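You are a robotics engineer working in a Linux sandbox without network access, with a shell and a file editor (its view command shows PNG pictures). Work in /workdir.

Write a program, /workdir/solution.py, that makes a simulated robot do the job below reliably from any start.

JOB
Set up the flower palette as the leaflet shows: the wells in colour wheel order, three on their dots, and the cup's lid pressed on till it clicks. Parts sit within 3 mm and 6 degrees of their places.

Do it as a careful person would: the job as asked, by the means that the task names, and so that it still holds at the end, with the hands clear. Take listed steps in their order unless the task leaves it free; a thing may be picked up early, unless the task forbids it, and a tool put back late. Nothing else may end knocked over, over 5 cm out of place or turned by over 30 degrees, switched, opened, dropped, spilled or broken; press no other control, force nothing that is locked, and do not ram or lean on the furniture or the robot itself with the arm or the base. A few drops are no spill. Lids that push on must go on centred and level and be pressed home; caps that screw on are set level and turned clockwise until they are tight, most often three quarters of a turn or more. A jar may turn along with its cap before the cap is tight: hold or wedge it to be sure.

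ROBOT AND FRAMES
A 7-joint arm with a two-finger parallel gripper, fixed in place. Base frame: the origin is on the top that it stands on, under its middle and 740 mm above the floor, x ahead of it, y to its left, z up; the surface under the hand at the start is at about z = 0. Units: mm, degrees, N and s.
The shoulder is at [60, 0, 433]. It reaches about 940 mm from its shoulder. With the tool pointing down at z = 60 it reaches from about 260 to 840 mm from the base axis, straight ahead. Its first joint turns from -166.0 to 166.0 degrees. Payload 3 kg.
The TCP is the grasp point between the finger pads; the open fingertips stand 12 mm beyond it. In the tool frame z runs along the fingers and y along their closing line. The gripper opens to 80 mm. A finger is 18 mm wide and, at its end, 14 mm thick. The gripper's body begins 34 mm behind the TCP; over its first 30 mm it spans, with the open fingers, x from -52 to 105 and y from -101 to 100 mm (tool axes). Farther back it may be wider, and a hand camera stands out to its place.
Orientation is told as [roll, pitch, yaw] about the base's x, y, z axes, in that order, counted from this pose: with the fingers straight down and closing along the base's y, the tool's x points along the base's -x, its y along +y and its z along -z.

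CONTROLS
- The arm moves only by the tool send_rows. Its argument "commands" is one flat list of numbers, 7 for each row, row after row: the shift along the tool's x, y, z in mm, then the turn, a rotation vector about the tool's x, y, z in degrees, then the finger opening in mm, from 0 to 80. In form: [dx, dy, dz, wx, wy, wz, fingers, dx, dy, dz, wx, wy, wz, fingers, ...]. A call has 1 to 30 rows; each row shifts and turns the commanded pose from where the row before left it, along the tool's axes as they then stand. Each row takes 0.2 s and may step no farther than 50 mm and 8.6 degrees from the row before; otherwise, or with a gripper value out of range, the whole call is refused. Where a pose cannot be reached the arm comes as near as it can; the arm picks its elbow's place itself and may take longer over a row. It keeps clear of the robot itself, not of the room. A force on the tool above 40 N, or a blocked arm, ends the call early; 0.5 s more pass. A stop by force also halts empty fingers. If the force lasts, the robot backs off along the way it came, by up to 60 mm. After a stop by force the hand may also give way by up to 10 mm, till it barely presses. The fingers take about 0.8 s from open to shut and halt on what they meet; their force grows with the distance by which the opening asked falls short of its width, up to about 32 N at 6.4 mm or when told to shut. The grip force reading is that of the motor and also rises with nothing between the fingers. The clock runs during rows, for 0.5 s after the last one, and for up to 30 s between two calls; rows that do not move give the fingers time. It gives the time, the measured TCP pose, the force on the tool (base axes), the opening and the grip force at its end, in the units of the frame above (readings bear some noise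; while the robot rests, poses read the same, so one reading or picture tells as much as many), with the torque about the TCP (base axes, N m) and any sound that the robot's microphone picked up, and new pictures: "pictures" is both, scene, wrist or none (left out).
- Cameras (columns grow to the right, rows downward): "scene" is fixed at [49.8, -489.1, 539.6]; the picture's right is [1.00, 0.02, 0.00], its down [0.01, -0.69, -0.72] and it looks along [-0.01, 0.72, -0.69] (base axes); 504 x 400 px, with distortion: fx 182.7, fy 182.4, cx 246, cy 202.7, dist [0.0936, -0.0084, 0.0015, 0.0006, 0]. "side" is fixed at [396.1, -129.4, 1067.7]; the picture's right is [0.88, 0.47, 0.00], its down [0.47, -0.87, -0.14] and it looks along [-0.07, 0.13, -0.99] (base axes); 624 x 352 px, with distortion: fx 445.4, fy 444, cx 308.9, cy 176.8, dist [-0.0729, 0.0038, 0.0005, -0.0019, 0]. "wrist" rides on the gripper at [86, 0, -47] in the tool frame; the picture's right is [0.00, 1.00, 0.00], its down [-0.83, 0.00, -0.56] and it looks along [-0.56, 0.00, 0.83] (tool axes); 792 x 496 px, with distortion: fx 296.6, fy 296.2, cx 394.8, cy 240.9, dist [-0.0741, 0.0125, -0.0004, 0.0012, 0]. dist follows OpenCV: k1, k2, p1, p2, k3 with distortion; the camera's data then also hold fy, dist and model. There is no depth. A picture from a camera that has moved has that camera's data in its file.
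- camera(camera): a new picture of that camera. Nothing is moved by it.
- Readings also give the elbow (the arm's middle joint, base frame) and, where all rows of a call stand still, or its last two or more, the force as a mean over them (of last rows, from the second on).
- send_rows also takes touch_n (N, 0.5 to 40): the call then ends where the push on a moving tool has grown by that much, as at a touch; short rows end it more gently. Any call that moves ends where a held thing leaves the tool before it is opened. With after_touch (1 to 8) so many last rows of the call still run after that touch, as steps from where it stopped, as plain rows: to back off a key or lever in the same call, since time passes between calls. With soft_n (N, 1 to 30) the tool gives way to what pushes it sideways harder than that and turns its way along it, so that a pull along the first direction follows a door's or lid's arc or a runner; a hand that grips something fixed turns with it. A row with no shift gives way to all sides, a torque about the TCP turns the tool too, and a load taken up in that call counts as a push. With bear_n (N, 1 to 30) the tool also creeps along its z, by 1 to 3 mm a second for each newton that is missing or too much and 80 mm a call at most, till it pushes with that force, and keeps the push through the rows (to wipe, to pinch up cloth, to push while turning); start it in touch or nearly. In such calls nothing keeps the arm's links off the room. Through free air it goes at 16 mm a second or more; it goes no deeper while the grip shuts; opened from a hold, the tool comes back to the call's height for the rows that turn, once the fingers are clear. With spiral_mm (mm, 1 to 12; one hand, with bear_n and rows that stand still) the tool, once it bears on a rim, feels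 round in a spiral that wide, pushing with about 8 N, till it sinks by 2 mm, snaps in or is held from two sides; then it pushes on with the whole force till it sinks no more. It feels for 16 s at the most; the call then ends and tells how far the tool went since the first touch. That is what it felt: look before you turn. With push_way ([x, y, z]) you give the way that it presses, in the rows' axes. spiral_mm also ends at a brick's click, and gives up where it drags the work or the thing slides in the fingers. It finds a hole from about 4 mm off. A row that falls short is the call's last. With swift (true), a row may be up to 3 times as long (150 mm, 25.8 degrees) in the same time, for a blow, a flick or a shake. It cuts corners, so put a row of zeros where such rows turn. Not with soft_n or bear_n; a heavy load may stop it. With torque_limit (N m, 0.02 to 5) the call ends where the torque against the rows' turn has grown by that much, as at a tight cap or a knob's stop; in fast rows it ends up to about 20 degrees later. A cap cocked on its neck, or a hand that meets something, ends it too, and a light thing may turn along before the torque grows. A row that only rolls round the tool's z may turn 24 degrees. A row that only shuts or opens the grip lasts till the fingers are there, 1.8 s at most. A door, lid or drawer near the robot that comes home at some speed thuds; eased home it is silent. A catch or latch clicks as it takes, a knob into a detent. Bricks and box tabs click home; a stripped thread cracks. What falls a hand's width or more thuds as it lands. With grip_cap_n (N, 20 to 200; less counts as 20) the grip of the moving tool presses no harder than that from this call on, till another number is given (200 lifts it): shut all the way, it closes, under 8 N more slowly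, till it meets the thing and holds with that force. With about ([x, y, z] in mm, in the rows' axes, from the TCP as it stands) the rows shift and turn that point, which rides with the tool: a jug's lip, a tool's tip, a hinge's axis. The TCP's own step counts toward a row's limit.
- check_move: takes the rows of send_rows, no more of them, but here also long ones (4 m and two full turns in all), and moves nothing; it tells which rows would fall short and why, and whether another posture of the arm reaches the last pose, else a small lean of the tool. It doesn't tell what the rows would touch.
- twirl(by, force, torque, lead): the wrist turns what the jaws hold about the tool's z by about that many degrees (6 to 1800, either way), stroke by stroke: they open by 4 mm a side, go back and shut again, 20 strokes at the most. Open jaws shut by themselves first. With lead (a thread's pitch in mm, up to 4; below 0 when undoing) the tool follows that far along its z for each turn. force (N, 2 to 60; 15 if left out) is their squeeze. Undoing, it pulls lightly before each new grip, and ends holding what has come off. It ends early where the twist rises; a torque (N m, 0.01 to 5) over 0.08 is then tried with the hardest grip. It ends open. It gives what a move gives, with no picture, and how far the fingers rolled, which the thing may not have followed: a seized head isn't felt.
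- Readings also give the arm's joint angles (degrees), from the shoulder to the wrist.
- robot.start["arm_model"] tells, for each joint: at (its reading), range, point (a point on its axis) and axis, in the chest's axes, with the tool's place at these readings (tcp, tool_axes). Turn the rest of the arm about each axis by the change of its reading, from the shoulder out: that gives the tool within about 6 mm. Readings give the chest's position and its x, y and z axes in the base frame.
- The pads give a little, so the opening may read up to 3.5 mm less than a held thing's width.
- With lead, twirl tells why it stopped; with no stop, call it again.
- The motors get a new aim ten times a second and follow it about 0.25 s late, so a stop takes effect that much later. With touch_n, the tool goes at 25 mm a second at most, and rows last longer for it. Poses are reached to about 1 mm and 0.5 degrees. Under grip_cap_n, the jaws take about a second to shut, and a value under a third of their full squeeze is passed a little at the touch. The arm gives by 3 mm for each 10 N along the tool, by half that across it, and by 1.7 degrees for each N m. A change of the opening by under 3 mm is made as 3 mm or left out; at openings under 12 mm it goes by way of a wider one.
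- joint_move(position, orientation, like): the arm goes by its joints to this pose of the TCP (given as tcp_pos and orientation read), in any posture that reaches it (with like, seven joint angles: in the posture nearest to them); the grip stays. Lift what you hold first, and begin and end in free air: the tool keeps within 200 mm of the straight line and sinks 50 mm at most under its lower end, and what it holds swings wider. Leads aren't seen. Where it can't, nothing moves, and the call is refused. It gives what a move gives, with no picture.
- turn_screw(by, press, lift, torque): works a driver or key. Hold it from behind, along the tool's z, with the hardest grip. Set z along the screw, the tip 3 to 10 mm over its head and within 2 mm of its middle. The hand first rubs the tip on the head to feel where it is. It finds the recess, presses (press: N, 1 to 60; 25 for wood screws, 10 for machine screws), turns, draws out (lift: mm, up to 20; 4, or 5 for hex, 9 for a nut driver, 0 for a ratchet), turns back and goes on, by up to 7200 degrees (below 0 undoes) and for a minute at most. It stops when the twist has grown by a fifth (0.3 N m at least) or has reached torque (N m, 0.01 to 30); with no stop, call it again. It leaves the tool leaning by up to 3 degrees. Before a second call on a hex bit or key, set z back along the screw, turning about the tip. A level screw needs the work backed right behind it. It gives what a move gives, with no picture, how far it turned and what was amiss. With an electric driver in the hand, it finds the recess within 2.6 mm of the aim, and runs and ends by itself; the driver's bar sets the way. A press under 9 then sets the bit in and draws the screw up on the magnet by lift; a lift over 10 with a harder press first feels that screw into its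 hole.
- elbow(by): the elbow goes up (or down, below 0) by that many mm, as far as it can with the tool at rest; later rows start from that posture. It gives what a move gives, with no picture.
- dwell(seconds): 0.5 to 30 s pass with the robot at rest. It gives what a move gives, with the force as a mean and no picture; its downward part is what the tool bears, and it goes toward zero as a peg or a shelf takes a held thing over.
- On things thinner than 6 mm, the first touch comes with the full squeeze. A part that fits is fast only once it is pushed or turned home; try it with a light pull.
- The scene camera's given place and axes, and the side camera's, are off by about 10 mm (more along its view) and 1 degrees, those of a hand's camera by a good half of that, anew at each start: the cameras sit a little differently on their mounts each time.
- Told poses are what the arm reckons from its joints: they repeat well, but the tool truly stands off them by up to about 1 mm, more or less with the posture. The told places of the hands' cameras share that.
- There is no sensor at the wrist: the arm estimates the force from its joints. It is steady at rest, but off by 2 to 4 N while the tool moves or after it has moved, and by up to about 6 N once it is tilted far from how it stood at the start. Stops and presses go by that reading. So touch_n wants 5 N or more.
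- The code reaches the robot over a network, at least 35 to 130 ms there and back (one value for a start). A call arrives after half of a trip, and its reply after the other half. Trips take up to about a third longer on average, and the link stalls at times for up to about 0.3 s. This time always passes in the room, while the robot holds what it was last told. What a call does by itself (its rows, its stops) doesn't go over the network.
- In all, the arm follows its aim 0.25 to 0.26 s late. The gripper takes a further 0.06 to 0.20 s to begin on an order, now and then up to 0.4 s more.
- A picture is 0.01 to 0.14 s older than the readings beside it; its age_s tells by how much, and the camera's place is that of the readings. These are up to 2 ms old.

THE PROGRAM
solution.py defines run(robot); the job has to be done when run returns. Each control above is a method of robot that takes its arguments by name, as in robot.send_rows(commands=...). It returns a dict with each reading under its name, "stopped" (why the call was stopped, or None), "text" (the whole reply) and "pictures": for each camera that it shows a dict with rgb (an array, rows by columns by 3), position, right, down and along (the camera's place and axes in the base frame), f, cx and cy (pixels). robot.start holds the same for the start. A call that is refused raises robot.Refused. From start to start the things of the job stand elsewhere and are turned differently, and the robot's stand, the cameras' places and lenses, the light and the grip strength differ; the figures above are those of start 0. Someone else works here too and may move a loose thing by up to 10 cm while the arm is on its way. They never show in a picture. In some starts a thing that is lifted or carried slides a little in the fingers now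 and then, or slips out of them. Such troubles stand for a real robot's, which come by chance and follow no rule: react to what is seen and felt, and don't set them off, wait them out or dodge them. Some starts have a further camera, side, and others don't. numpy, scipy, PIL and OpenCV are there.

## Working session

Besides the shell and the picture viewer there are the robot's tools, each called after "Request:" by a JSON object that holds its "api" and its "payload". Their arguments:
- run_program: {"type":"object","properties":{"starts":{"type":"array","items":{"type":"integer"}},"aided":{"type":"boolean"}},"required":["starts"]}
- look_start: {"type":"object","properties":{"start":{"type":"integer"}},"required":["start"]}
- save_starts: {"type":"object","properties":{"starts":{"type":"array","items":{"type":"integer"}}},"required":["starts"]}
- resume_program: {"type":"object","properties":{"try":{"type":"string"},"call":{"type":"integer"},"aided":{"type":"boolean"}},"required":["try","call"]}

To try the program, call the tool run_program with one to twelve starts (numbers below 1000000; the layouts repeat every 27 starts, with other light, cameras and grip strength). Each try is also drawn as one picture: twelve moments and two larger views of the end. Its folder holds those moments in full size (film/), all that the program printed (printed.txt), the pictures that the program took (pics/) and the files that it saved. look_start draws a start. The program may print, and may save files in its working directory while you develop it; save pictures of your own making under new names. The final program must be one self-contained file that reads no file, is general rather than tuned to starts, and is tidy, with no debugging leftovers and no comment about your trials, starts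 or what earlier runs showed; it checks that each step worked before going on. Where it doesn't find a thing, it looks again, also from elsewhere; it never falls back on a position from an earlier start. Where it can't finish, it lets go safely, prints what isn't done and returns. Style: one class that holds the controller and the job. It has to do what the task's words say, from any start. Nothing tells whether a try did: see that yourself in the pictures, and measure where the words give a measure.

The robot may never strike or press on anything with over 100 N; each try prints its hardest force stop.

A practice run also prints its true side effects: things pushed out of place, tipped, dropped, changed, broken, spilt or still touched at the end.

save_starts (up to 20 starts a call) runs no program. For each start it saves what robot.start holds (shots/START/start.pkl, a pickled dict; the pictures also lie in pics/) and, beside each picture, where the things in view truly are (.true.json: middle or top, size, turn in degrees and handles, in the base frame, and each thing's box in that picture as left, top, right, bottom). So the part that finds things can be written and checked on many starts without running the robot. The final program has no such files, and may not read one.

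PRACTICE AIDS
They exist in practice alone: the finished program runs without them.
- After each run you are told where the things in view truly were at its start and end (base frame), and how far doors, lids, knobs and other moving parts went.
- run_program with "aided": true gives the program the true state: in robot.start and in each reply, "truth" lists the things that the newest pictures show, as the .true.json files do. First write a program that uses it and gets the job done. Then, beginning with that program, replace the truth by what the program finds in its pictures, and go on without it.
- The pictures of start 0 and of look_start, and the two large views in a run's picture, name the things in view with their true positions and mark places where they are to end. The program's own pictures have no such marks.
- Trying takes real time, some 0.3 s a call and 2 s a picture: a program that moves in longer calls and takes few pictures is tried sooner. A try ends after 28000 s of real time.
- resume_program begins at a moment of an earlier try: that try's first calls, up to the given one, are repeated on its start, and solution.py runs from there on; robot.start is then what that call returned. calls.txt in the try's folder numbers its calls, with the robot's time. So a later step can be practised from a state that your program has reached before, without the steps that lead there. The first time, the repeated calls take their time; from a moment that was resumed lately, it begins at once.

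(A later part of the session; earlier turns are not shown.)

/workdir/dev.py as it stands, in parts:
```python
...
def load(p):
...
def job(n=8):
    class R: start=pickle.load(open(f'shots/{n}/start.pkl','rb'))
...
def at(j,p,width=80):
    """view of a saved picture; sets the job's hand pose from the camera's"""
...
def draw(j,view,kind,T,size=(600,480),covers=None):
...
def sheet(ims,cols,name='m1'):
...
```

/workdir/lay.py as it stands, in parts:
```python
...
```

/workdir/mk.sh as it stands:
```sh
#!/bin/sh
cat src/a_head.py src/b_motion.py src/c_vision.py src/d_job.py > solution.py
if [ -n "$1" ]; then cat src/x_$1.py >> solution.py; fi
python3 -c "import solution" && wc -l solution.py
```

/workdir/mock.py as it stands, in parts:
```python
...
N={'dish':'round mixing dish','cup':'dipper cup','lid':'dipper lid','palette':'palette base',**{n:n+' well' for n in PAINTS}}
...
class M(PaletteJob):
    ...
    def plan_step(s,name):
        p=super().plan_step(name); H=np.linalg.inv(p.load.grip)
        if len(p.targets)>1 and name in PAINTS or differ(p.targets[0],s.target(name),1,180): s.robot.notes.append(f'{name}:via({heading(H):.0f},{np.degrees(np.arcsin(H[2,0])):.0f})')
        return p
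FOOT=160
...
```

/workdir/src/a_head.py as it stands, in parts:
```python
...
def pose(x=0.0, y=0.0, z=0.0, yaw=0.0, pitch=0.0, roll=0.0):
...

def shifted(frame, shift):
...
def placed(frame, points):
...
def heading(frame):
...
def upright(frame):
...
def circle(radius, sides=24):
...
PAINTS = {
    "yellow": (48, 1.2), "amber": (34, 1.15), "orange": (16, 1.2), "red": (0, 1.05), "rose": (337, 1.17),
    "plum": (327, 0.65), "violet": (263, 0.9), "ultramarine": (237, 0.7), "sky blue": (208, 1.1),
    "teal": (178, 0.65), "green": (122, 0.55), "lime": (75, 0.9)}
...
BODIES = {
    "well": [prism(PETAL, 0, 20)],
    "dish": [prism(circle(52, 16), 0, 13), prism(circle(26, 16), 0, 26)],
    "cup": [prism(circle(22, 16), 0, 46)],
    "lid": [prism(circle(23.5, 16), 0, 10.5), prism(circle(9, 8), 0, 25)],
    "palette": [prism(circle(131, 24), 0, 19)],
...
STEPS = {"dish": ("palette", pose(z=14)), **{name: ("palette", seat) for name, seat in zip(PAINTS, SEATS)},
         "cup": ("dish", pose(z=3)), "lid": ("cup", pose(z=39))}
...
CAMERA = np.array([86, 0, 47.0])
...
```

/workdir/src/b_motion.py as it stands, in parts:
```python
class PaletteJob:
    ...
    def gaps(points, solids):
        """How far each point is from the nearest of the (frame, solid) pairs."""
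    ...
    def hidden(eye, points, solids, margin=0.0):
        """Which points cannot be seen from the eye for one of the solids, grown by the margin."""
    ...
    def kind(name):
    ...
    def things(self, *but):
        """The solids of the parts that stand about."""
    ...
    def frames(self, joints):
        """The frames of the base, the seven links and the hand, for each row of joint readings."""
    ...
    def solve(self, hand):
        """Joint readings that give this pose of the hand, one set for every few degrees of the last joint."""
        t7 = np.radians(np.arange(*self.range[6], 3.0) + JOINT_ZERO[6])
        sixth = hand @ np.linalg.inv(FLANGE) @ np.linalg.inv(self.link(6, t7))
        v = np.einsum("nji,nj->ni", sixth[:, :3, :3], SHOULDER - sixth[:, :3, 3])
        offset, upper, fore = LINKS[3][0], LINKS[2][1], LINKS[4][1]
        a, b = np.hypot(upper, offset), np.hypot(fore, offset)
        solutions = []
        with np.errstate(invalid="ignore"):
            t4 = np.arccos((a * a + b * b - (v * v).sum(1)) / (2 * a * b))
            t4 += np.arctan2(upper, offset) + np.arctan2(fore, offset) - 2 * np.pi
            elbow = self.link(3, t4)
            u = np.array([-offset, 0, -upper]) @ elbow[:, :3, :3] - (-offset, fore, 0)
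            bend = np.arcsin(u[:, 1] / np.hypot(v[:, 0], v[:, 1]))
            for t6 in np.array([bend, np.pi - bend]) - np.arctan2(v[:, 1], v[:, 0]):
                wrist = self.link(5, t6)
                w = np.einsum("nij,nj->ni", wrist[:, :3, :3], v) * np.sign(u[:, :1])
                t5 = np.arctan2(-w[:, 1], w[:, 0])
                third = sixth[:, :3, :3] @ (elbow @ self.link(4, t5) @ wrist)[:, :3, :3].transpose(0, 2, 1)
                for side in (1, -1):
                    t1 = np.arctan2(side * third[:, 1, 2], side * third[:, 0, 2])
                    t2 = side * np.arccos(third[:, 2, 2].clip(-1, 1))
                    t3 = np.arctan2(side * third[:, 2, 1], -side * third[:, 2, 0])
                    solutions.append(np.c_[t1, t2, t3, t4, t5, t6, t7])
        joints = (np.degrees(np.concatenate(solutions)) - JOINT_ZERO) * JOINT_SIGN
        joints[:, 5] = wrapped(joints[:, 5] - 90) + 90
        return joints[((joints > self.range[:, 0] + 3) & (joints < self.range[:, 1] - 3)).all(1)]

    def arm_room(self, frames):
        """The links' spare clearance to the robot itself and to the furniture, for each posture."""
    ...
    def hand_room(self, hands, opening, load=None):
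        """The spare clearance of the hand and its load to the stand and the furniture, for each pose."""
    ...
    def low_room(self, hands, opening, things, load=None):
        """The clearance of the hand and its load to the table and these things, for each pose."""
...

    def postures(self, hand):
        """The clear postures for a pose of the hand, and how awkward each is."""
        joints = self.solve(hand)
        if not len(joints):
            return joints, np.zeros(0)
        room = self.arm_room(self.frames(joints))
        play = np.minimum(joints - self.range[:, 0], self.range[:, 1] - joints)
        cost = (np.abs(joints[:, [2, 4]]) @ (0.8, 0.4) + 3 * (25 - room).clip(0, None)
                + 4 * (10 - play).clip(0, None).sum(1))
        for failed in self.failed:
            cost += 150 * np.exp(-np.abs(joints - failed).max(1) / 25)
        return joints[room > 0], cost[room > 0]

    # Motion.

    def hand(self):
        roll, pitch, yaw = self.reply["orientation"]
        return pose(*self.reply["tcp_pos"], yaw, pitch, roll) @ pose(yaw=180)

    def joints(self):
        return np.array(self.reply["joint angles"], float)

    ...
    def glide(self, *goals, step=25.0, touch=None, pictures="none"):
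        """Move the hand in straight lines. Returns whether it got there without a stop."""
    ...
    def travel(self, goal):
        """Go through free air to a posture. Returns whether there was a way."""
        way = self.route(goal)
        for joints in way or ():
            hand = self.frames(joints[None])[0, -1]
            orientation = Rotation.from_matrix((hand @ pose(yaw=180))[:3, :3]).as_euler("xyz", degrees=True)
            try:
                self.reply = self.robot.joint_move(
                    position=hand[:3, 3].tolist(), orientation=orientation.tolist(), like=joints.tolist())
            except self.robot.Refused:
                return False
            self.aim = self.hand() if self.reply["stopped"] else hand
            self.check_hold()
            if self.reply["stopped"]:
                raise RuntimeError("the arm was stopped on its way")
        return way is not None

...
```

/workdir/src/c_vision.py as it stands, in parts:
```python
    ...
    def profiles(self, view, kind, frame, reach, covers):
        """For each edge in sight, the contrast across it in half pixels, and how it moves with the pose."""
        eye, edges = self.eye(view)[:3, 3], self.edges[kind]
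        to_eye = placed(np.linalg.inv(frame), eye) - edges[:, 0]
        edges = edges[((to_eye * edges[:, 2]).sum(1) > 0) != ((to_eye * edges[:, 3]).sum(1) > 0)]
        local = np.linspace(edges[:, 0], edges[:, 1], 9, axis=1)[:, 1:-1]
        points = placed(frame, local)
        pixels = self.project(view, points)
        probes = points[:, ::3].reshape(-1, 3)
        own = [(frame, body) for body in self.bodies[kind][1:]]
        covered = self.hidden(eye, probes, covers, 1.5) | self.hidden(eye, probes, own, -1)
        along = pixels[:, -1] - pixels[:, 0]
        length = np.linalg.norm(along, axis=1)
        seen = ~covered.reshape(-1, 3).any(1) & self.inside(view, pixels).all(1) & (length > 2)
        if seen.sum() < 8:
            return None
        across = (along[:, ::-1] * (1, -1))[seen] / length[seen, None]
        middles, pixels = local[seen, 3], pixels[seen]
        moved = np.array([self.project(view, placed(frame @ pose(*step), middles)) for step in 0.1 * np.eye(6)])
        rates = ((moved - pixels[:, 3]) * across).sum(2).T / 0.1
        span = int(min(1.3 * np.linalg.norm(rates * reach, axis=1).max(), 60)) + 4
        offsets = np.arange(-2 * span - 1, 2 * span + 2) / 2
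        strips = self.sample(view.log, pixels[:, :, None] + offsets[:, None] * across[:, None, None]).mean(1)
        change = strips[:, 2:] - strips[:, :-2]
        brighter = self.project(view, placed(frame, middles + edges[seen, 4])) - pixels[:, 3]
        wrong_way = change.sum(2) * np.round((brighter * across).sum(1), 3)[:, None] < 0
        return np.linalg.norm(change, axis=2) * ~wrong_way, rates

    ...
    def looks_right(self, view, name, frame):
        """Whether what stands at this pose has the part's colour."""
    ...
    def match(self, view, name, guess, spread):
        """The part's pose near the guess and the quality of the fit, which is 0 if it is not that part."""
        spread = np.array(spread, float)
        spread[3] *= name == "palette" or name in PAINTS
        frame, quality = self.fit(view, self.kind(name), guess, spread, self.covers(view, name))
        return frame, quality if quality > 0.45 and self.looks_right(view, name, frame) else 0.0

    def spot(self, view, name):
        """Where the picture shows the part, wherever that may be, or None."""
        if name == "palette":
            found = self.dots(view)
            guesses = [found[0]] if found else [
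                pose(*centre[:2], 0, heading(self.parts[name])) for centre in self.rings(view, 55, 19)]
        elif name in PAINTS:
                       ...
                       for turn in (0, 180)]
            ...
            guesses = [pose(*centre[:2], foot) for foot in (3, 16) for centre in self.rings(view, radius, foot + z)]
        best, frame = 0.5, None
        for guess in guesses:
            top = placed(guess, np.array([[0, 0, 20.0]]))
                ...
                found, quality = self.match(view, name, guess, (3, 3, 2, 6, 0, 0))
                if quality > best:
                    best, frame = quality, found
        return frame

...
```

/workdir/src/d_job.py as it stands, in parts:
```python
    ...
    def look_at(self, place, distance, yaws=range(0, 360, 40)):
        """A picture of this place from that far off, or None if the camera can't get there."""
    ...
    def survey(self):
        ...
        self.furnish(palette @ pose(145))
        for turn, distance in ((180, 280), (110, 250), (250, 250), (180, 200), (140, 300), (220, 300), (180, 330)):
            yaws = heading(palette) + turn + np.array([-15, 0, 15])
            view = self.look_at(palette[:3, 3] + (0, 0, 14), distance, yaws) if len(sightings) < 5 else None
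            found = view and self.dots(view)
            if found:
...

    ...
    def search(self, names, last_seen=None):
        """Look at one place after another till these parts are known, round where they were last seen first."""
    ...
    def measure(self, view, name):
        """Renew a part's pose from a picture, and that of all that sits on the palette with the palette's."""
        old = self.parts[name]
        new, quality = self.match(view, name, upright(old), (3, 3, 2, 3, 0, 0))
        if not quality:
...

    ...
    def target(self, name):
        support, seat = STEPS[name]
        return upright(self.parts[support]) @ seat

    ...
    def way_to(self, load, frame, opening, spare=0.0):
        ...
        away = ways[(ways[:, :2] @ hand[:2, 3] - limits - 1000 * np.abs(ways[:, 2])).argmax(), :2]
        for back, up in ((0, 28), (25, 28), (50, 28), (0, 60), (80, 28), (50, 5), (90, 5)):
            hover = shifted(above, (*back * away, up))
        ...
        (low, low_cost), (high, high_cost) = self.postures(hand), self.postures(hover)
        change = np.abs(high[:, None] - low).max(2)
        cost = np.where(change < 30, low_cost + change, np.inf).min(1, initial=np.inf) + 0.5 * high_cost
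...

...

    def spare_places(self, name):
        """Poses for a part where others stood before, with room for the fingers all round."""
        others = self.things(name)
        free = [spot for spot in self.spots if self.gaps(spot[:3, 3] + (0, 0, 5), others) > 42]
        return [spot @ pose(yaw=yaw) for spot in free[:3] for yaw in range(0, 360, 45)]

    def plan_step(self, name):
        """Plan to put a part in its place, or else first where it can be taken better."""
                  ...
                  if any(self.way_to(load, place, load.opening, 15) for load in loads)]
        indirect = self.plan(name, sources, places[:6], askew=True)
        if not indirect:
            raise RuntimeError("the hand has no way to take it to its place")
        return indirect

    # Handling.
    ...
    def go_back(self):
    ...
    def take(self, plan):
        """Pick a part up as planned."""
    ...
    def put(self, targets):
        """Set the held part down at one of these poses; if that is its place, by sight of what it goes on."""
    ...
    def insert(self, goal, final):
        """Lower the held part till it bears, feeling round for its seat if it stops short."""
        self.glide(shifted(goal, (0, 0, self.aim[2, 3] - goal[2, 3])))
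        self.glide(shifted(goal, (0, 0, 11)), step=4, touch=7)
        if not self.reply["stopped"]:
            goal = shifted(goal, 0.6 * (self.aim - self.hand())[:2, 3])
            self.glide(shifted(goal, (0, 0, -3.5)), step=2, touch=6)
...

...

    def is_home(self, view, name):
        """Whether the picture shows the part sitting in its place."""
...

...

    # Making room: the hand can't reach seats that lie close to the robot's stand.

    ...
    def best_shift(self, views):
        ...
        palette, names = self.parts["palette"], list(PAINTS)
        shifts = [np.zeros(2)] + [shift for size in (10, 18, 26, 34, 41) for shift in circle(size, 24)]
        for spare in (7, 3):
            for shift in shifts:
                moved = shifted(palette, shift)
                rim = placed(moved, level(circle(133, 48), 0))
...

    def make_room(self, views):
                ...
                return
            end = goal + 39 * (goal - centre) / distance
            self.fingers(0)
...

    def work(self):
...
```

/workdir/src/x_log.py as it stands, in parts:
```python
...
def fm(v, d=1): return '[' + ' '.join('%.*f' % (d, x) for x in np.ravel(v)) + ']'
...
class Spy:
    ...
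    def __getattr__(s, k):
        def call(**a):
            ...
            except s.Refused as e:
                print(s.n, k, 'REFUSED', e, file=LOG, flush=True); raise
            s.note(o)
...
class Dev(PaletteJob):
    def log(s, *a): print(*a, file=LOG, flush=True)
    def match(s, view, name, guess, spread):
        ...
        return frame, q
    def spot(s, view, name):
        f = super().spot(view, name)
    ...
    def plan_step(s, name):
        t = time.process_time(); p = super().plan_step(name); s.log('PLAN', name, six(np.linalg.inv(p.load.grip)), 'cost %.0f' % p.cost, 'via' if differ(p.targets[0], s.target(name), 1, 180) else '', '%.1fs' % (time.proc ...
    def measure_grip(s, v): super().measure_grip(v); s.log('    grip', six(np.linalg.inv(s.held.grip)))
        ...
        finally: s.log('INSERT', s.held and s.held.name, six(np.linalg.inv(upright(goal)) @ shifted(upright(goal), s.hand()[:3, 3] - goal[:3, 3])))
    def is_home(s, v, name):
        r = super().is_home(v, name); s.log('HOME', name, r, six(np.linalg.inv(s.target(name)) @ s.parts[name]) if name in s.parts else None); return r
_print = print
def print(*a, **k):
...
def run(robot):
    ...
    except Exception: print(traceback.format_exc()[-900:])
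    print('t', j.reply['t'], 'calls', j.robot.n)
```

```bash
cd /workdir; L=runs/012_start8/log.txt; sed -n '/^PLAN orange/,/^HOME orange/p' $L | grep -v "^  [0-9]* [sj].*\]   $" | cut -c1-130; sed -n '/^PLAN plum/,/^HOME plum/p' $L | grep -v "^  [0-9]* [sj].*\]   $" | cut -c1-130 | tail -19;  ls runs/012_start8/pics | grep png | tr '\n' ' ' | cut -c1-900
cat > t20.py <<'E'
exec(open('dev.py').read())
import re
j=job(8); Q=[]
for l in open('runs/012_start8/log.txt'):
    m=re.match(r'  (\d+) j .*q \[(.*?)\]',l)
    if m: Q.append((int(m[1]),np.array(m[2].split(),float)))
F=j.frames(np.array([q for _,q in Q])); a=j.arm_room(F); h=j.hand_room(F[:,-1],32)
print(sorted((round(float(x)),n) for x,(n,_) in zip(a,Q))[:14]); print(sorted((round(float(x)),n) for x,(n,_) in zip(h,Q))[:24])
E
python3 t20.py
```

```text
PLAN orange [8.5 0.0 18.5 0.0 0.0 0.0] cost 151  0.2s
  114 s t160.8 [214.5 249.4 75.6] F [1 -2 -0] w47.5 q [58 28 -0 167 -0 -14 -26] {'pictures': 'wrist'}  
    match orange q0.68 d [3.3 -0.9 0.8 0.1 0.0 -0.0] err [0.0 0.9 0.6 -0.5]
  116 s t162.8 [213.2 246.1 47.9] F [-0 -1 0] w47.5 q [58 35 -0 164 -0 -19 -26] {'pictures': 'wrist'}  
    match orange q0.59 d [-0.5 0.3 -0.2 0.2 0.0 -0.0] err [0.4 1.4 0.4 -0.2]
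  118 s t165.7 [213.3 246.8 22.3] F [-0 -2 -0] w47.5 q [58 41 -0 161 -1 -22 -26] {'touch_n': 7}  
  120 s t167.6 [213.3 246.8 22.3] F [-0 -2 -0] w31.5 q [58 41 -0 161 -1 -22 -26] {'pictures': 'wrist'}  
    match orange q0.54 d [-1.3 1.3 0.6 -0.3 0.8 -0.3] err [0.5 2.4 0.4 -0.4]
    grip [9.5 -1.4 18.0 0.3 -0.8 0.3]
  126 s t175.0 [347.1 -67.0 85.3] F [-0 -1 0] w31.5 q [-12 25 -1 168 1 -13 -130] {'pictures': 'wrist'}  
    match orange q0.00 d [0.7 -0.3 -0.1 -0.0 -0.4 0.0] err [1.1 1.3 1.2 -0.8]
    match orange q0.00 d [0.7 -0.3 -0.1 -0.0 -0.4 0.0] err [1.1 1.3 1.2 -0.8]
    grip [9.5 -1.4 18.0 0.3 -0.8 0.3]
    match palette q0.54 d [1.4 -1.3 0.8 0.1 0.0 -0.0] err [2.3 0.3 0.6 -0.7]
  128 s t177.1 [348.3 -68.2 57.6] F [-1 -1 -1] w31.5 q [-12 33 -1 164 0 -18 -129] {'pictures': 'wrist'}  
    match orange q0.00 d [0.8 -0.3 -0.5 -0.0 -0.4 -0.0] err [1.4 2.1 0.1 -0.8]
    match orange q0.00 d [0.9 -0.3 -0.5 -0.1 -0.4 -0.0] err [1.4 2.0 0.1 -0.9]
    grip [9.5 -1.4 18.0 0.3 -0.8 0.3]
    match palette q0.48 d [0.8 0.0 0.2 -0.3 0.0 0.0] err [3.1 0.3 0.8 -1.1]
    goal [349.2 -68.4 32.8]
  130 s t179.3 [349.1 -68.4 43.8] F [-0 -2 -1] w31.5 q [-12 36 -1 163 0 -19 -129] {'touch_n': 7}  
  131 s t181.2 [349.4 -67.9 36.5] F [0 -1 -0] w31.5 q [-12 38 -1 162 0 -20 -129] {'touch_n': 6} stopped in row 7: the force on the
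  132 s t189.1 [348.3 -65.6 32.1] F [0 0 -1] w31.5 q [-11 39 -1 162 -0 -21 -128] {'bear_n': 6, 'spiral_mm': 3} stopped in row 3: i
INSERT orange [-2.9 0.5 -0.7 0.0 0.0 0.0]
  135 s t192.6 [349.0 -67.9 85.6] F [-1 -0 -2] w37.4 q [-11 25 -2 167 -2 -13 -128] {'pictures': 'wrist'}  
    match palette q0.54 d [-0.6 -0.4 0.0 0.2 0.0 0.0] err [2.5 -0.0 0.8 -0.8]
    match orange q0.77 d [2.4 -0.6 0.7 0.1 -0.0 0.0] err [1.8 0.1 0.8 -0.4]
HOME orange True [-0.5 0.1 0.0 -0.6 -0.0 0.0]
    grip [7.8 0.4 20.9 179.3 15.4 0.3]
  210 s t285.8 [213.1 -20.2 87.6] F [0 -1 -1] w31.5 q [8 30 12 162 118 -8 57] {'pictures': 'wrist'}  
    match plum q0.00 d [0.1 0.5 0.3 -0.8 0.5 -0.2] err [-0.0 1.0 0.9 0.3]
    match plum q0.00 d [0.4 0.7 0.1 -0.4 0.4 -0.1] err [-0.2 0.7 0.8 0.8]
    grip [7.8 0.4 20.9 179.3 15.4 0.3]
    match palette q0.45 d [0.0 0.1 -0.4 -0.3 -0.0 -0.0] err [2.3 -0.4 -0.7 -1.0]
  212 s t287.8 [212.9 -19.8 59.7] F [0 -0 0] w31.5 q [22 36 0 159 121 -1 56] {'pictures': 'wrist'}  
    match plum q0.47 d [0.3 0.3 0.2 -0.7 -0.2 -0.4] err [-0.4 0.5 -0.0 0.4]
    grip [7.6 0.0 20.7 179.9 15.2 -0.1]
    match palette q0.00 d [-0.5 0.3 -0.1 0.7 -0.0 -0.0] err [1.8 -0.0 -0.8 -0.3]
    goal [213.0 -19.9 33.9]
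  214 s t290.8 [212.5 -19.7 44.9] F [0 -0 -0] w31.5 q [28 40 -4 157 125 3 54] {'touch_n': 7}  
  215 s t292.6 [212.7 -20.1 37.2] F [1 -2 -0] w31.5 q [30 42 -5 156 126 4 53] {'touch_n': 6} stopped in row 6: the force on the to
  216 s t301.1 [210.5 -21.4 34.8] F [-1 -1 0] w31.5 q [31 42 -7 156 127 6 52] {'bear_n': 6, 'spiral_mm': 3} stopped in row 3: it s
INSERT plum [-2.9 -0.3 0.9 0.0 0.0 0.0]
  219 s t304.6 [213.5 -19.5 86.7] F [0 -2 1] w37.4 q [14 30 8 163 117 -6 60] {'pictures': 'wrist'}  
    match palette q0.00 d [-1.6 -1.2 -0.4 -0.2 0.0 -0.0] err [1.6 -0.4 -1.1 -1.2]
    match plum q0.67 d [-1.7 0.5 0.1 0.0 -0.0 -0.0] err [1.1 0.7 0.3 -0.4]
HOME plum True [1.0 0.4 1.1 0.6 -0.0 -0.0]
000_scene.png 000_side.png 000_wrist.png 002_wrist.png 005_wrist.png 007_wrist.png 009_wrist.png 012_wrist.png 014_wrist.png 018_wrist.png 023_wrist.png 026_wrist.png 028_wrist.png 031_wrist.png 033_wrist.png 038_wrist.png 045_wrist.png 053_wrist.png 055_wrist.png 060_wrist.png 066_wrist.png 069_wrist.png 076_wrist.png 081_wrist.png 083_wrist.png 088_wrist.png 094_wrist.png 096_wrist.png 104_wrist.png 108_wrist.png 113_wrist.png 115_wrist.png 120_wrist.png 125_wrist.png 128_wrist.png 135_wrist.png 139_wrist.png 141_wrist.png 146_wrist.png 153_wrist.png 155_wrist.png 163_wrist.png 173_wrist.png 175_wrist.png 179_wrist.png 185_wrist.png 187_wrist.png 194_wrist.png 204_wrist.png 206_wrist.png 210_wrist.png 216_wrist.png 218_wrist.png 224_wrist.png 232_wrist.png 234_wrist.png 238_wrist.png 245_wrist.png 247_wrist.png 255_wrist.png 262_wrist.png 264_wrist.png 268_wrist.png 354_wrist.png 356_w
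[(5, 306), (5, 308), (8, 269), (9, 255), (9, 272), (9, 280), (11, 181), (12, 242), (12, 302), (13, 311), (14, 268), (15, 85), (15, 89), (15, 112)]
[(9, 112), (24, 181), (24, 208), (29, 311), (32, 306), (32, 308), (35, 255), (35, 269), (36, 272), (36, 280), (38, 302), (39, 234), (40, 242), (41, 233), (41, 268), (43, 122), (43, 153), (43, 236), (43, 251), (43, 297), (44, 240), (44, 266), (44, 304), (45, 253)]
```

```bash
cd /workdir; cat > t21.py <<'E'
exec(open('dev.py').read())
j=job(8); j.mount=np.array([-6.43,-0.78,-2.50,0.98,-0.26,-0.48]); j.white=np.array([1.08,.99,.93])
F=sorted(f[:-4] for f in glob.glob('runs/012_start8/pics/*_wrist.png'))
def find(p):
    def d(f):
        j.view_=j.view; P=json.load(open(f+'.json')); c=np.array(P['position']); ax=np.array([P['right'],P['down'],P['along']]).T
        cc=np.array([[0,1,0],[-.8290,0,-.5592],[-.5592,0,.8290]]).T; R=ax@cc.T; return np.linalg.norm(c-R@(86,0,-47)-p)
    return min(F,key=d)
ims=[]
for p,g in (([213.3,246.8,22.3],[9.5,-1.4,18.0,0.3,-0.8,0.3]),([348.3,-68.2,57.6],[9.5,-1.4,18.0,0.3,-0.8,0.3]),([212.9,-19.8,59.7],[7.6,0.0,20.7,179.9,15.2,-0.1]),([404.5,19.7,57.4],[8.5,.9,18.4,-179.5,-1.1,.9])):
    f=find(p); at(j,f,31.5); v=at(j,f,31.5); T=j.hand()@np.linalg.inv(pose(*g)); print(f)
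    ims+=[draw(j,v,'well',T,(640,400),v.fingers),cv2.resize(load(f)['rgb'],(640,400),interpolation=cv2.INTER_AREA)]
sheet(ims,2)
E
python3 t21.py
```

```text
runs/012_start8/pics/146_wrist
runs/012_start8/pics/155_wrist
runs/012_start8/pics/247_wrist
runs/012_start8/pics/096_wrist
```

View /workdir/pics/m1.png

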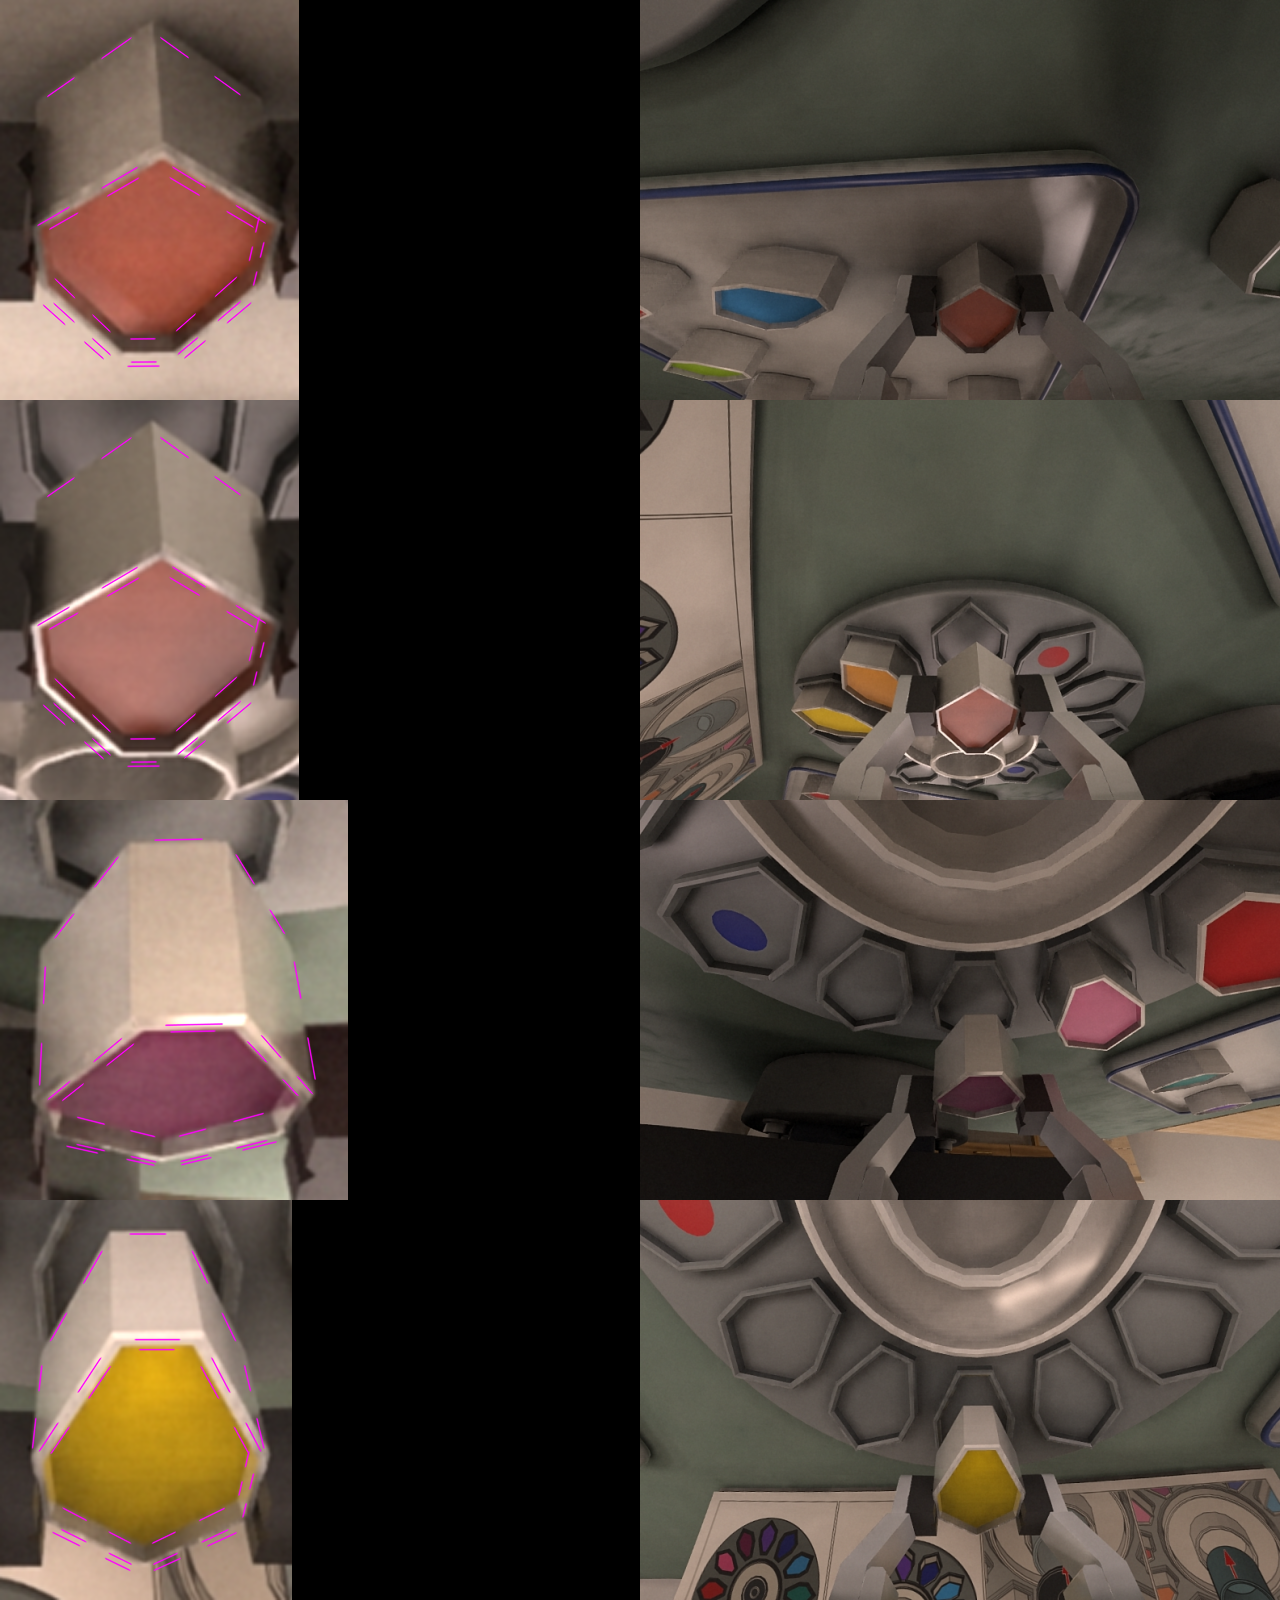

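```bash
cd /workdir; cat > t22.py <<'E'
exec(open('dev.py').read())
R=[]
for n in range(40):
    j=job(n); v=j.view(j.robot.start['pictures']['wrist']); C=np.linalg.inv(j.hand())@v.told; R.append(np.r_[C[:3,3],C[:3,2],v.lens[0,0],v.rgb.shape[:2]])
print(np.round(np.percentile(R,[0,50,100],axis=0),2)); print(j.range)
E
python3 t22.py
python3 - <<'E'
import os; os.chdir('/workdir')
def sub(s,a,b,n=1):
    assert s.count(a)>=1,a
    return s.replace(a,b)
s=open('src/b_motion.py').read()
a=s.index('    def postures('); b=s.index('    # Motion.')
s=s[:a]+'''    def postures(self, hand, spare=9.0):
        """The postures for a pose of the hand that have this much room to spare, and how awkward each is."""
        joints = self.solve(hand)
        if not len(joints):
            return joints, np.zeros(0)
        play = np.minimum(joints - self.range[:, 0], self.range[:, 1] - joints).min(1)
        room = np.minimum(self.arm_room(self.frames(joints)), 3 * (play - 3))
        cost = np.abs(joints[:, [2, 4]]) @ (0.8, 0.4) + 3 * (25 - room).clip(0, None)
        for failed in self.failed:
            cost += 150 * np.exp(-np.abs(joints - failed).max(1) / 25)
        return joints[room > spare], cost[room > spare]

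'''+s[b:]
s=sub(s,'''        return joints[((joints > self.range[:, 0] + 3) & (joints < self.range[:, 1] - 3)).all(1)]''','''        return joints[((joints > self.range[:, 0]) & (joints < self.range[:, 1])).all(1)]''')
s=sub(s,'''            except self.robot.Refused:
                return False''','''            except self.robot.Refused:
                self.failed.append(joints)
                return False''')
open('src/b_motion.py','w').write(s)

s=open('src/c_vision.py').read()
s=sub(s,'''        """The part's pose near the guess and the quality of the fit, which is 0 if it is not that part."""
''','''        """The part's pose near the guess and the quality of the fit, which is 0 if it isn't there."""
''')
s=sub(s,'''quality if quality > 0.45 and self.looks_right(view, name, frame) else 0.0''','''quality if quality > (0.3 if name == "palette" else 0.38) else 0.0''')
s=sub(s,'''        best, frame = 0.5, None
''','''        best, frame = 0.38 if name == "palette" else 0.48, None
''')
s=sub(s,'''                if quality > best:
''','''                quality -= 0.005 * guess[2, 3]
                if quality > best and self.looks_right(view, name, found):
''')
s=sub(s,'np.linalg.norm(change, axis=2) * ~wrong_way','np.linalg.norm(change, axis=2) * np.where(wrong_way, 0, 1)')
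open('src/c_vision.py','w').write(s)

s=open('src/d_job.py').read()
a=s.index('        for turn, distance in ((180'); b=s.index('            found = view and')
s=s[:a]+'''        views = ((180, 0, 280), (180, 130, 240), (110, 0, 230), (180, -130, 240), (250, 0, 230),
                 (150, 90, 300), (210, -90, 300), (180, 0, 200), (180, 0, 330))
        for turn, aside, distance in views:
            place, yaws = placed(palette, np.array([0, aside, 14])), heading(palette) + turn + np.array([-15, 0, 15])
            view = self.look_at(place, distance, yaws) if len(sightings) < 6 else None
'''+s[b:]
s=sub(s,'''upright(old), (3, 3, 2, 3, 0, 0))''','''upright(old), (3, 3, 2, 3, 0.5, 0.5))''')
s=sub(s,'''        return upright(self.parts[support]) @ seat''','''        return upright(self.parts[support] @ seat)''')
a=s.index('        for back, up in ((0, 28)'); b=s.index('        change = np.abs(high')
s=s[:a]+'''        low, low_cost = self.postures(hand, 0)
        for back, up in ((0, 28), (25, 28), (50, 28), (0, 60), (80, 28), (50, 5), (90, 5)) if len(low) else ():
            hover = shifted(above, (*back * away, up))
            path = np.linspace(above, hover, 5)[1:]
            eye, top = placed(hover, CAMERA), frame[None, :3, 3] + (0, 0, 20)
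            if (self.hand_room(path, opening, load).min() > spare and self.low_room(path, opening, things, load).min() > 3
                    and not self.hidden(eye, top, self.stand[:1], 4)[0]):
                high, high_cost = self.postures(hover, 9 + 2 * min(len(self.failed), 4))
                if len(high):
                    break
        else:
            return None
'''+s[b:]
a=s.index('    def spare_places'); b=s.index('    def plan_step')
s=s[:a]+'''    def spare_places(self, name):
        """Poses for a part where parts stood before."""
        radius = np.abs(BODIES[self.kind(name)][0][:, :2]).max()
        free = [spot for spot in self.spots if self.gaps(spot[:3, 3] + (0, 0, 5), self.things(name)) > radius + 8]
        return [spot @ pose(yaw=yaw) for spot in free[:2] + free[2:][-1:] for yaw in range(0, 360, 45)]

'''+s[b:]
a=s.index('    def is_home('); b=s.index('    # Making room')
s=s[:a]+'''    def sits(self, view, name):
        """Whether the picture shows the part sitting in its place."""
        if not view or not self.measure(view, "palette") or not self.measure(view, name):
            return False
        miss = np.linalg.inv(self.target(name)) @ self.parts[name]
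        return np.hypot(*miss[:2, 3]) < 2.5 and abs(miss[2, 3]) < 2.5 and (name not in PAINTS or abs(heading(miss)) < 4.5)

    def confirm(self, view, name):
        """Note whether the part is in its place, with a second look from elsewhere if it seems not to be."""
        self.home.discard(name)
        if self.sits(view, name) or self.sits(self.look_at(self.target(name)[:3, 3] + (0, 0, 20), 160), name):
            self.home.add(name)

    def set_aside(self):
        if self.held:
            self.put(self.spare_places(self.held.name))

    def install(self, name):
        """Bring a part to its place, starting afresh whenever a step doesn't work."""
        self.failed = []
        for _ in range(8):
            try:
                self.set_aside()
                if name not in self.parts:
                    self.search([name])
                if name in self.home or name not in self.parts or STEPS[name][0] not in self.home | {"palette"}:
                    return
                plan = self.plan_step(name)
                if not plan:
                    return print(f"{name}: the hand has no way to take it to its place")
                self.take(plan)
                if self.put(plan.targets):
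                    self.confirm(self.look(), name)
                else:
                    self.measure(self.look(), name)
            except RuntimeError as trouble:
                print(f"{name}: {trouble}")
                self.go_back()

'''+s[b:]
s=sub(s,'''        indirect = self.plan(name, sources, places[:6], askew=True)
        if not indirect:
            raise RuntimeError("the hand has no way to take it to its place")
        return indirect
''','''        return self.plan(name, sources, places[:6], askew=True)
''')
s=sub(s,'''        shifts = [np.zeros(2)] + [shift for size in (10, 18, 26, 34, 41) for shift in circle(size, 24)]
        for spare in (7, 3):
            for shift in shifts:
''','''        shifts = [shift for size in (10, 18, 26, 34, 41) for shift in circle(size, 24)]
        for spare, options in ((3.5, [np.zeros(2)]), (12, shifts), (7, shifts), (3, shifts)):
            for shift in options:
''')
s=sub(s,'end = goal + 39 *','end = goal + 42 *')
s=sub(s,'''        self.glide(shifted(goal, (0, 0, self.aim[2, 3] - goal[2, 3])))
        self.glide(shifted(goal, (0, 0, 11)), step=4, touch=7)
        if not self.reply["stopped"]:
''','''        self.glide(shifted(goal, (0, 0, self.aim[2, 3] - goal[2, 3])))
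        if self.glide(shifted(goal, (0, 0, 11)), step=4, touch=7):
''')
open('src/d_job.py','w').write(s)

s=open('src/x_log.py').read()
s=sub(s,"print(s.n, k, 'REFUSED', e,","print(s.n, k, 'REFUSED', fm(a.get('position', 0), 0), fm(a.get('like', 0), 0), e,")
s=sub(s,"p = super().plan_step(name); s.log(","p = super().plan_step(name); p and s.log(")
s=sub(s,"def is_home(s, v, name):\n        r = super().is_home(v, name)","def sits(s, v, name):\n        r = super().sits(v, name)")
s=sub(s,"    def spot(s, view, name):",'''    states = []
    def look(s):
        v = super().look(); import copy
        s.states.append(copy.deepcopy(dict(n=s.robot.n, told=v.told, parts=s.parts, held=s.held and vars(s.held), reply={k: s.reply[k] for k in ('tcp_pos', 'orientation', 'grip_width', 'joint angles')}, mount=s.mount, white=s.white, foot=s.furniture and s.furniture[0][0], truth=s.robot.truth, home=s.home, caller=traceback.extract_stack()[-2].name)))
        return v
    def spot(s, view, name):''')
s=sub(s,"    print('t', j.reply","    import pickle; pickle.dump(j.states, open('states.pkl', 'wb'))\n    print('t', j.reply")
open('src/x_log.py','w').write(s)
s=open('mock.py').read()
s=sub(s,"p=super().plan_step(name); H=","p=super().plan_step(name)\n        if not p: return p\n        H=")
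s=s.replace('1-39/','1-42/')
open('mock.py','w').write(s)
E
./mk.sh log; (python3 mock.py $(seq 0 2 26) > m_a.txt 2>&1 &  python3 mock.py $(seq 1 2 25) > m_b.txt 2>&1; wait); cat m_a.txt m_b.txt | grep -v "not done: \[\]" | tr '\n' ' ' | sed 's/== /\n/g; s/calls [0-9]* pics [0-9]*//g' | cut -c1-260
```

```text
[[ 8.502e+01 -8.000e-01  4.610e+01 -5.600e-01 -0.000e+00 -8.300e-01
   2.966e+02  4.960e+02  7.920e+02]
 [ 8.559e+01 -7.000e-02  4.723e+01 -5.600e-01  0.000e+00 -8.300e-01
   2.966e+02  4.960e+02  7.920e+02]
 [ 8.650e+01  7.300e-01  4.760e+01 -5.600e-01  0.000e+00 -8.300e-01
   2.966e+02  4.960e+02  7.920e+02]]
[[-164.  164.]
 [ -99.   99.]
 [-164.  164.]
 [   6.  174.]
 [-164.  164.]
 [ -33.  179.]
 [-209.  119.]]
1187 solution.py

0   t 420  cpu 9 ['cal6'] 
2   t 419  cpu 8 ['cal6', 'shift18'] 
4   t 492  cpu 12 ['cal6', 'shift26', 'unreach', 'amber:via(180,30)'] 
6   t 449  cpu 9 ['cal6', 'amber:via(155,30)', 'violet:via(135,30)'] 
8   t 498  cpu 11 ['cal6', 'shift18', 'unreach', 'green:via(155,30)'] 
10   t 485  cpu 11 ['cal6', 'shift18', 'unreach', 'amber:via(180,30)', 'violet:via(135,30)'] 
12   t 433  cpu 9 ['cal6', 'teal:via(135,30)'] 
14   t 448  cpu 9 ['cal6'] 
16   t 444  cpu 9 ['cal6', 'amber:via(135,30)', 'teal:via(155,30)'] 
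18   t 471  cpu 11 ['cal6', 'shift18', 'amber:via(110,30)'] 
20   t 461  cpu 9 ['cal6', 'amber:via(180,30)', 'violet:via(-45,0)'] 
22   t 441  cpu 8 ['cal6'] 
24   t 429  cpu 8 ['cal6', 'shift18'] 
26   t 431  cpu 8 ['cal6', 'shift34'] 
1   t 463  cpu 8 ['cal6', 'amber:via(180,30)'] 
3   t 426  cpu 8 ['cal6'] 
5   t 442  cpu 8 ['cal6', 'amber:via(180,30)'] 
7   t 441  cpu 8 ['cal6'] 
9   t 393  cpu 7 ['cal6'] 
11   t 425  cpu 8 ['cal6', 'shift18'] 
13   t 449  cpu 9 ['cal6', 'amber:via(180,30)', 'violet:via(135,30)'] 
15   t 425  cpu 8 ['cal6', 'shift26'] 
17   t 436  cpu 8 ['cal6', 'shift34'] 
19 rose: the hand has no way to take it to its place plum: the hand has no way to take it to its place violet: the hand has no way to take it to its place ultramarine: the hand has no way to take it to its place sky blue: the hand has no way to take it to its 
21   t 490  cpu 9 ['cal6', 'amber:via(-0,-25)', 'violet:via(-0,-25)'] 
23   t 425  cpu 10 ['cal6'] 
25   t 452  cpu 9 ['cal6', 'amber:via(180,30)'] 
```

```bash
cd /workdir; ./mk.sh log
```

```text
1187 solution.py
```

Request:
{"api": "run_program", "payload": {"starts": [8], "aided": true}}

```text
start 8: the program ran to its end; ended at 812 s after 652 calls; force stops 0; side effects: none; picture: runs/013_start8/film.png
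truly, at the start (base frame, mm): palette base middle [295.0, 25.0, 10.0], turned -93.0 degrees; yellow well middle [300.0, 312.0, 14.0], turned -104.0 degrees; amber well middle [191.0, -286.0, 14.0], turned -104.0 degrees; orange well middle [214.0, 254.0, 14.0], turned 175.0 degrees; red well middle [383.0, 235.0, 14.0], turned -93.0 degrees; rose well middle [302.0, 386.0, 14.0], turned -81.0 degrees; plum well middle [388.0, 383.0, 14.0], turned -94.0 degrees; violet well middle [173.0, -357.0, 14.0], turned -94.0 degrees; ultramarine well middle [216.0, 389.0, 14.0], turned -95.0 degrees; sky blue well middle [297.0, 238.0, 14.0], turned -83.0 degrees; teal well middle [210.0, -214.0, 14.0], turned -108.0 degrees; green well middle [94.0, 238.0, 10.0], turned 27.0 degrees; lime well middle [386.0, 309.0, 14.0], turned -97.0 degrees; round mixing dish middle [331.0, -268.0, 17.0], turned 76.0 degrees; dipper cup middle [263.0, -372.0, 27.0], turned 76.0 degrees; dipper lid middle [344.0, -393.0, 17.0], turned 76.0 degrees
truly, at the end (base frame, mm): palette base middle [311.0, 25.0, 10.0], turned -93.0 degrees; yellow well middle [405.0, 19.0, 24.0], turned -93.0 degrees; amber well middle [389.0, -27.0, 24.0], turned -124.0 degrees; orange well middle [354.0, -60.0, 24.0], turned -153.0 degrees; red well middle [306.0, -69.0, 24.0], turned 177.0 degrees; rose well middle [260.0, -53.0, 24.0], turned 147.0 degrees; plum well middle [227.0, -17.0, 24.0], turned 118.0 degrees; violet well middle [217.0, 30.0, 24.0], turned 86.0 degrees; ultramarine well middle [233.0, 76.0, 24.0], turned 57.0 degrees; sky blue well middle [269.0, 109.0, 24.0], turned 27.0 degrees; teal well middle [317.0, 118.0, 24.0], turned -3.0 degrees; green well middle [94.0, 238.0, 10.0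], turned 27.0 degrees; lime well middle [395.0, 67.0, 24.0], turned -63.0 degrees; round mixing dish middle [310.0, 25.0, 27.0], turned 133.0 degrees; dipper cup middle [310.0, 25.0, 41.0], turned 132.0 degrees; dipper lid middle [310.0, 25.0, 73.0], turned 129.0 degrees
yellow: the arm can't get there
yellow: the arm can't get there
amber: the arm can't get there
red: the way to its place has changed
sky blue: the arm can't get there
sky blue: the arm can't get there
teal: the arm can't get there
green: it was not where it had been
green: it was not where it had been
green: it was not where it had been
green: it was not where it had been
green: it was not where it had been
green: it was not where it had been
green: it was not where it had been
green: it was not where it had been
not done: ['green']
t 811.7 calls 652
```

```bash
cd /workdir; L=runs/013_start8/log.txt; grep -v "^  [0-9]\|^    " $L | awk '!/green/||c++<5' | cut -c1-200 | uniq -c | sed 's/^ *1 //' | grep -v "^PLAN\|^HOME.*True" | head -70; sed -n '/^PLAN green/,$p' $L | head -14 | cut -c1-140
```

```text
FOOT [145.0 0.0 0.0 0.0 0.0 0.0] [1.00 1.00 1.00]
CAL 6 [-6.54 -0.57 -2.11 0.44 -0.17 -0.47] [296.0 25.1 -0.0 -3.2 0.0 0.0]
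FOOT [169.7 0.0 0.0 3.6 0.0 0.0] [1.08 0.99 0.93]
SHIFT [18.0 0.0]
INSERT dish [-0.1 -0.0 0.7 -0.0 0.0 0.0]
!! yellow: the arm can't get there
INSERT yellow [0.3 0.2 1.5 -0.0 0.0 0.0]
!! yellow: the arm can't get there
INSERT yellow [-0.1 -0.4 1.2 0.0 0.0 0.0]
INSERT yellow [-0.4 0.0 1.1 -0.0 0.0 0.0]
!! amber: the arm can't get there
INSERT amber [-0.5 0.2 0.3 0.0 0.0 0.0]
INSERT amber [-0.2 -0.1 1.0 0.0 0.0 0.0]
INSERT orange [-0.2 -0.4 -0.1 -0.0 0.0 0.0]
!! red: the way to its place has changed
INSERT red [-1.1 0.2 1.1 0.0 0.0 0.0]
INSERT red [0.4 0.0 1.4 -0.0 0.0 0.0]
INSERT rose [-1.0 -0.1 0.8 0.0 0.0 0.0]
INSERT plum [-1.0 0.6 2.4 0.0 0.0 0.0]
INSERT violet [0.3 -0.3 4.0 -0.0 0.0 0.0]
INSERT ultramarine [-1.5 -1.4 0.1 -0.0 0.0 0.0]
385 joint_move REFUSED [292 175 80] [20 28 1 152 -106 1 64] it found no way there; nothing moved
387 joint_move REFUSED [280 145 83] [7 27 8 155 -115 4 40] it found no way there; nothing moved
388 joint_move REFUSED [280 146 83] [17 28 0 153 -121 1 49] it found no way there; nothing moved
390 joint_move REFUSED [276 136 83] [29 29 -5 148 -150 -4 76] it found no way there; nothing moved
!! sky blue: the arm can't get there
INSERT sky blue [-0.1 -0.0 0.8 0.0 0.0 0.0]
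415 joint_move REFUSED [287 165 81] [64 28 -9 154 108 4 -143] it found no way there; nothing moved
417 joint_move REFUSED [277 140 83] [67 28 -14 156 115 6 -164] it found no way there; nothing moved
420 joint_move REFUSED [277 140 83] [59 28 -7 155 119 3 -170] it found no way there; nothing moved
422 joint_move REFUSED [272 128 84] [-67 -43 131 162 111 33 -152] it found no way there; nothing moved
!! sky blue: the arm can't get there
INSERT sky blue [-0.4 -0.4 0.4 0.0 0.0 0.0]
446 joint_move REFUSED [343 27 82] [26 28 -4 153 108 2 -8] it found no way there; nothing moved
448 joint_move REFUSED [321 63 83] [52 28 -18 156 110 9 -2] it found no way there; nothing moved
INSERT sky blue [-0.7 0.1 2.9 -0.0 0.0 0.0]
!! teal: the arm can't get there
INSERT teal [0.2 -0.4 1.1 -0.0 0.0 0.0]
INSERT teal [0.3 0.2 1.5 -0.0 0.0 0.0]
!! green: it was not where it had been
!! green: it was not where it had been
INSERT lime [0.4 0.2 1.0 0.0 0.0 0.0]
INSERT cup [0.1 0.1 0.9 0.0 0.0 0.0]
INSERT lid [-0.0 -0.4 0.1 -0.0 0.0 0.0]
!! t 811.7 calls 652
PLAN green [3.2 -1.5 21.4 155.0 -30.0 0.0] cost 243 via 0.6s
  511 s t643.1 [316.9 130.7 86.0] F [1 -1 -0] w50.2 q [27 23 1 156 -57 25 -1]   
  512 j t645.4 [93.4 265.2 72.5] F [0 -1 -1] w50.2 q [81 26 2 154 -11 30 2]   
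  514 s t646.3 [93.6 265.2 72.3] F [0 -1 -1] w50.2 q [80 26 2 154 -11 30 2] {'pictures': 'wrist'}  
    match green q0.79 d [0.8 -0.8 1.6 0.0 -0.1 -0.3] err [-0.3 0.9 -0.5 0.0]
  515 s t647.5 [93.6 242.3 45.4] F [0 -0 -0] w50.2 q [81 31 0 155 -13 24 3]   
  516 s t648.2 [93.6 242.3 45.6] F [0 -0 -0] w50.2 q [81 31 0 155 -13 24 3] {'pictures': 'wrist'}  
    match green q0.00 d [0.0 0.0 0.0 0.0 0.0 0.0] err [-0.3 0.9 -0.5 0.0]
  517 s t649.6 [93.7 267.0 74.1] F [0 -1 -2] w50.2 q [80 26 3 154 -11 30 2]   
  518 j t651.1 [122.4 287.1 198.3] F [0 -2 -0] w50.2 q [94 1 -19 157 9 48 7]   
  519 s t651.9 [122.4 287.1 198.4] F [0 -1 -0] w50.2 q [94 1 -19 157 9 49 7] {'pictures': 'wrist'}  
    spot green [93.5 238.6 -2.6 117.2 0.0 0.0]
!! green: it was not where it had been
PLAN green [3.2 -1.5 21.4 155.0 -30.0 0.0] cost 240 via 0.6s
```

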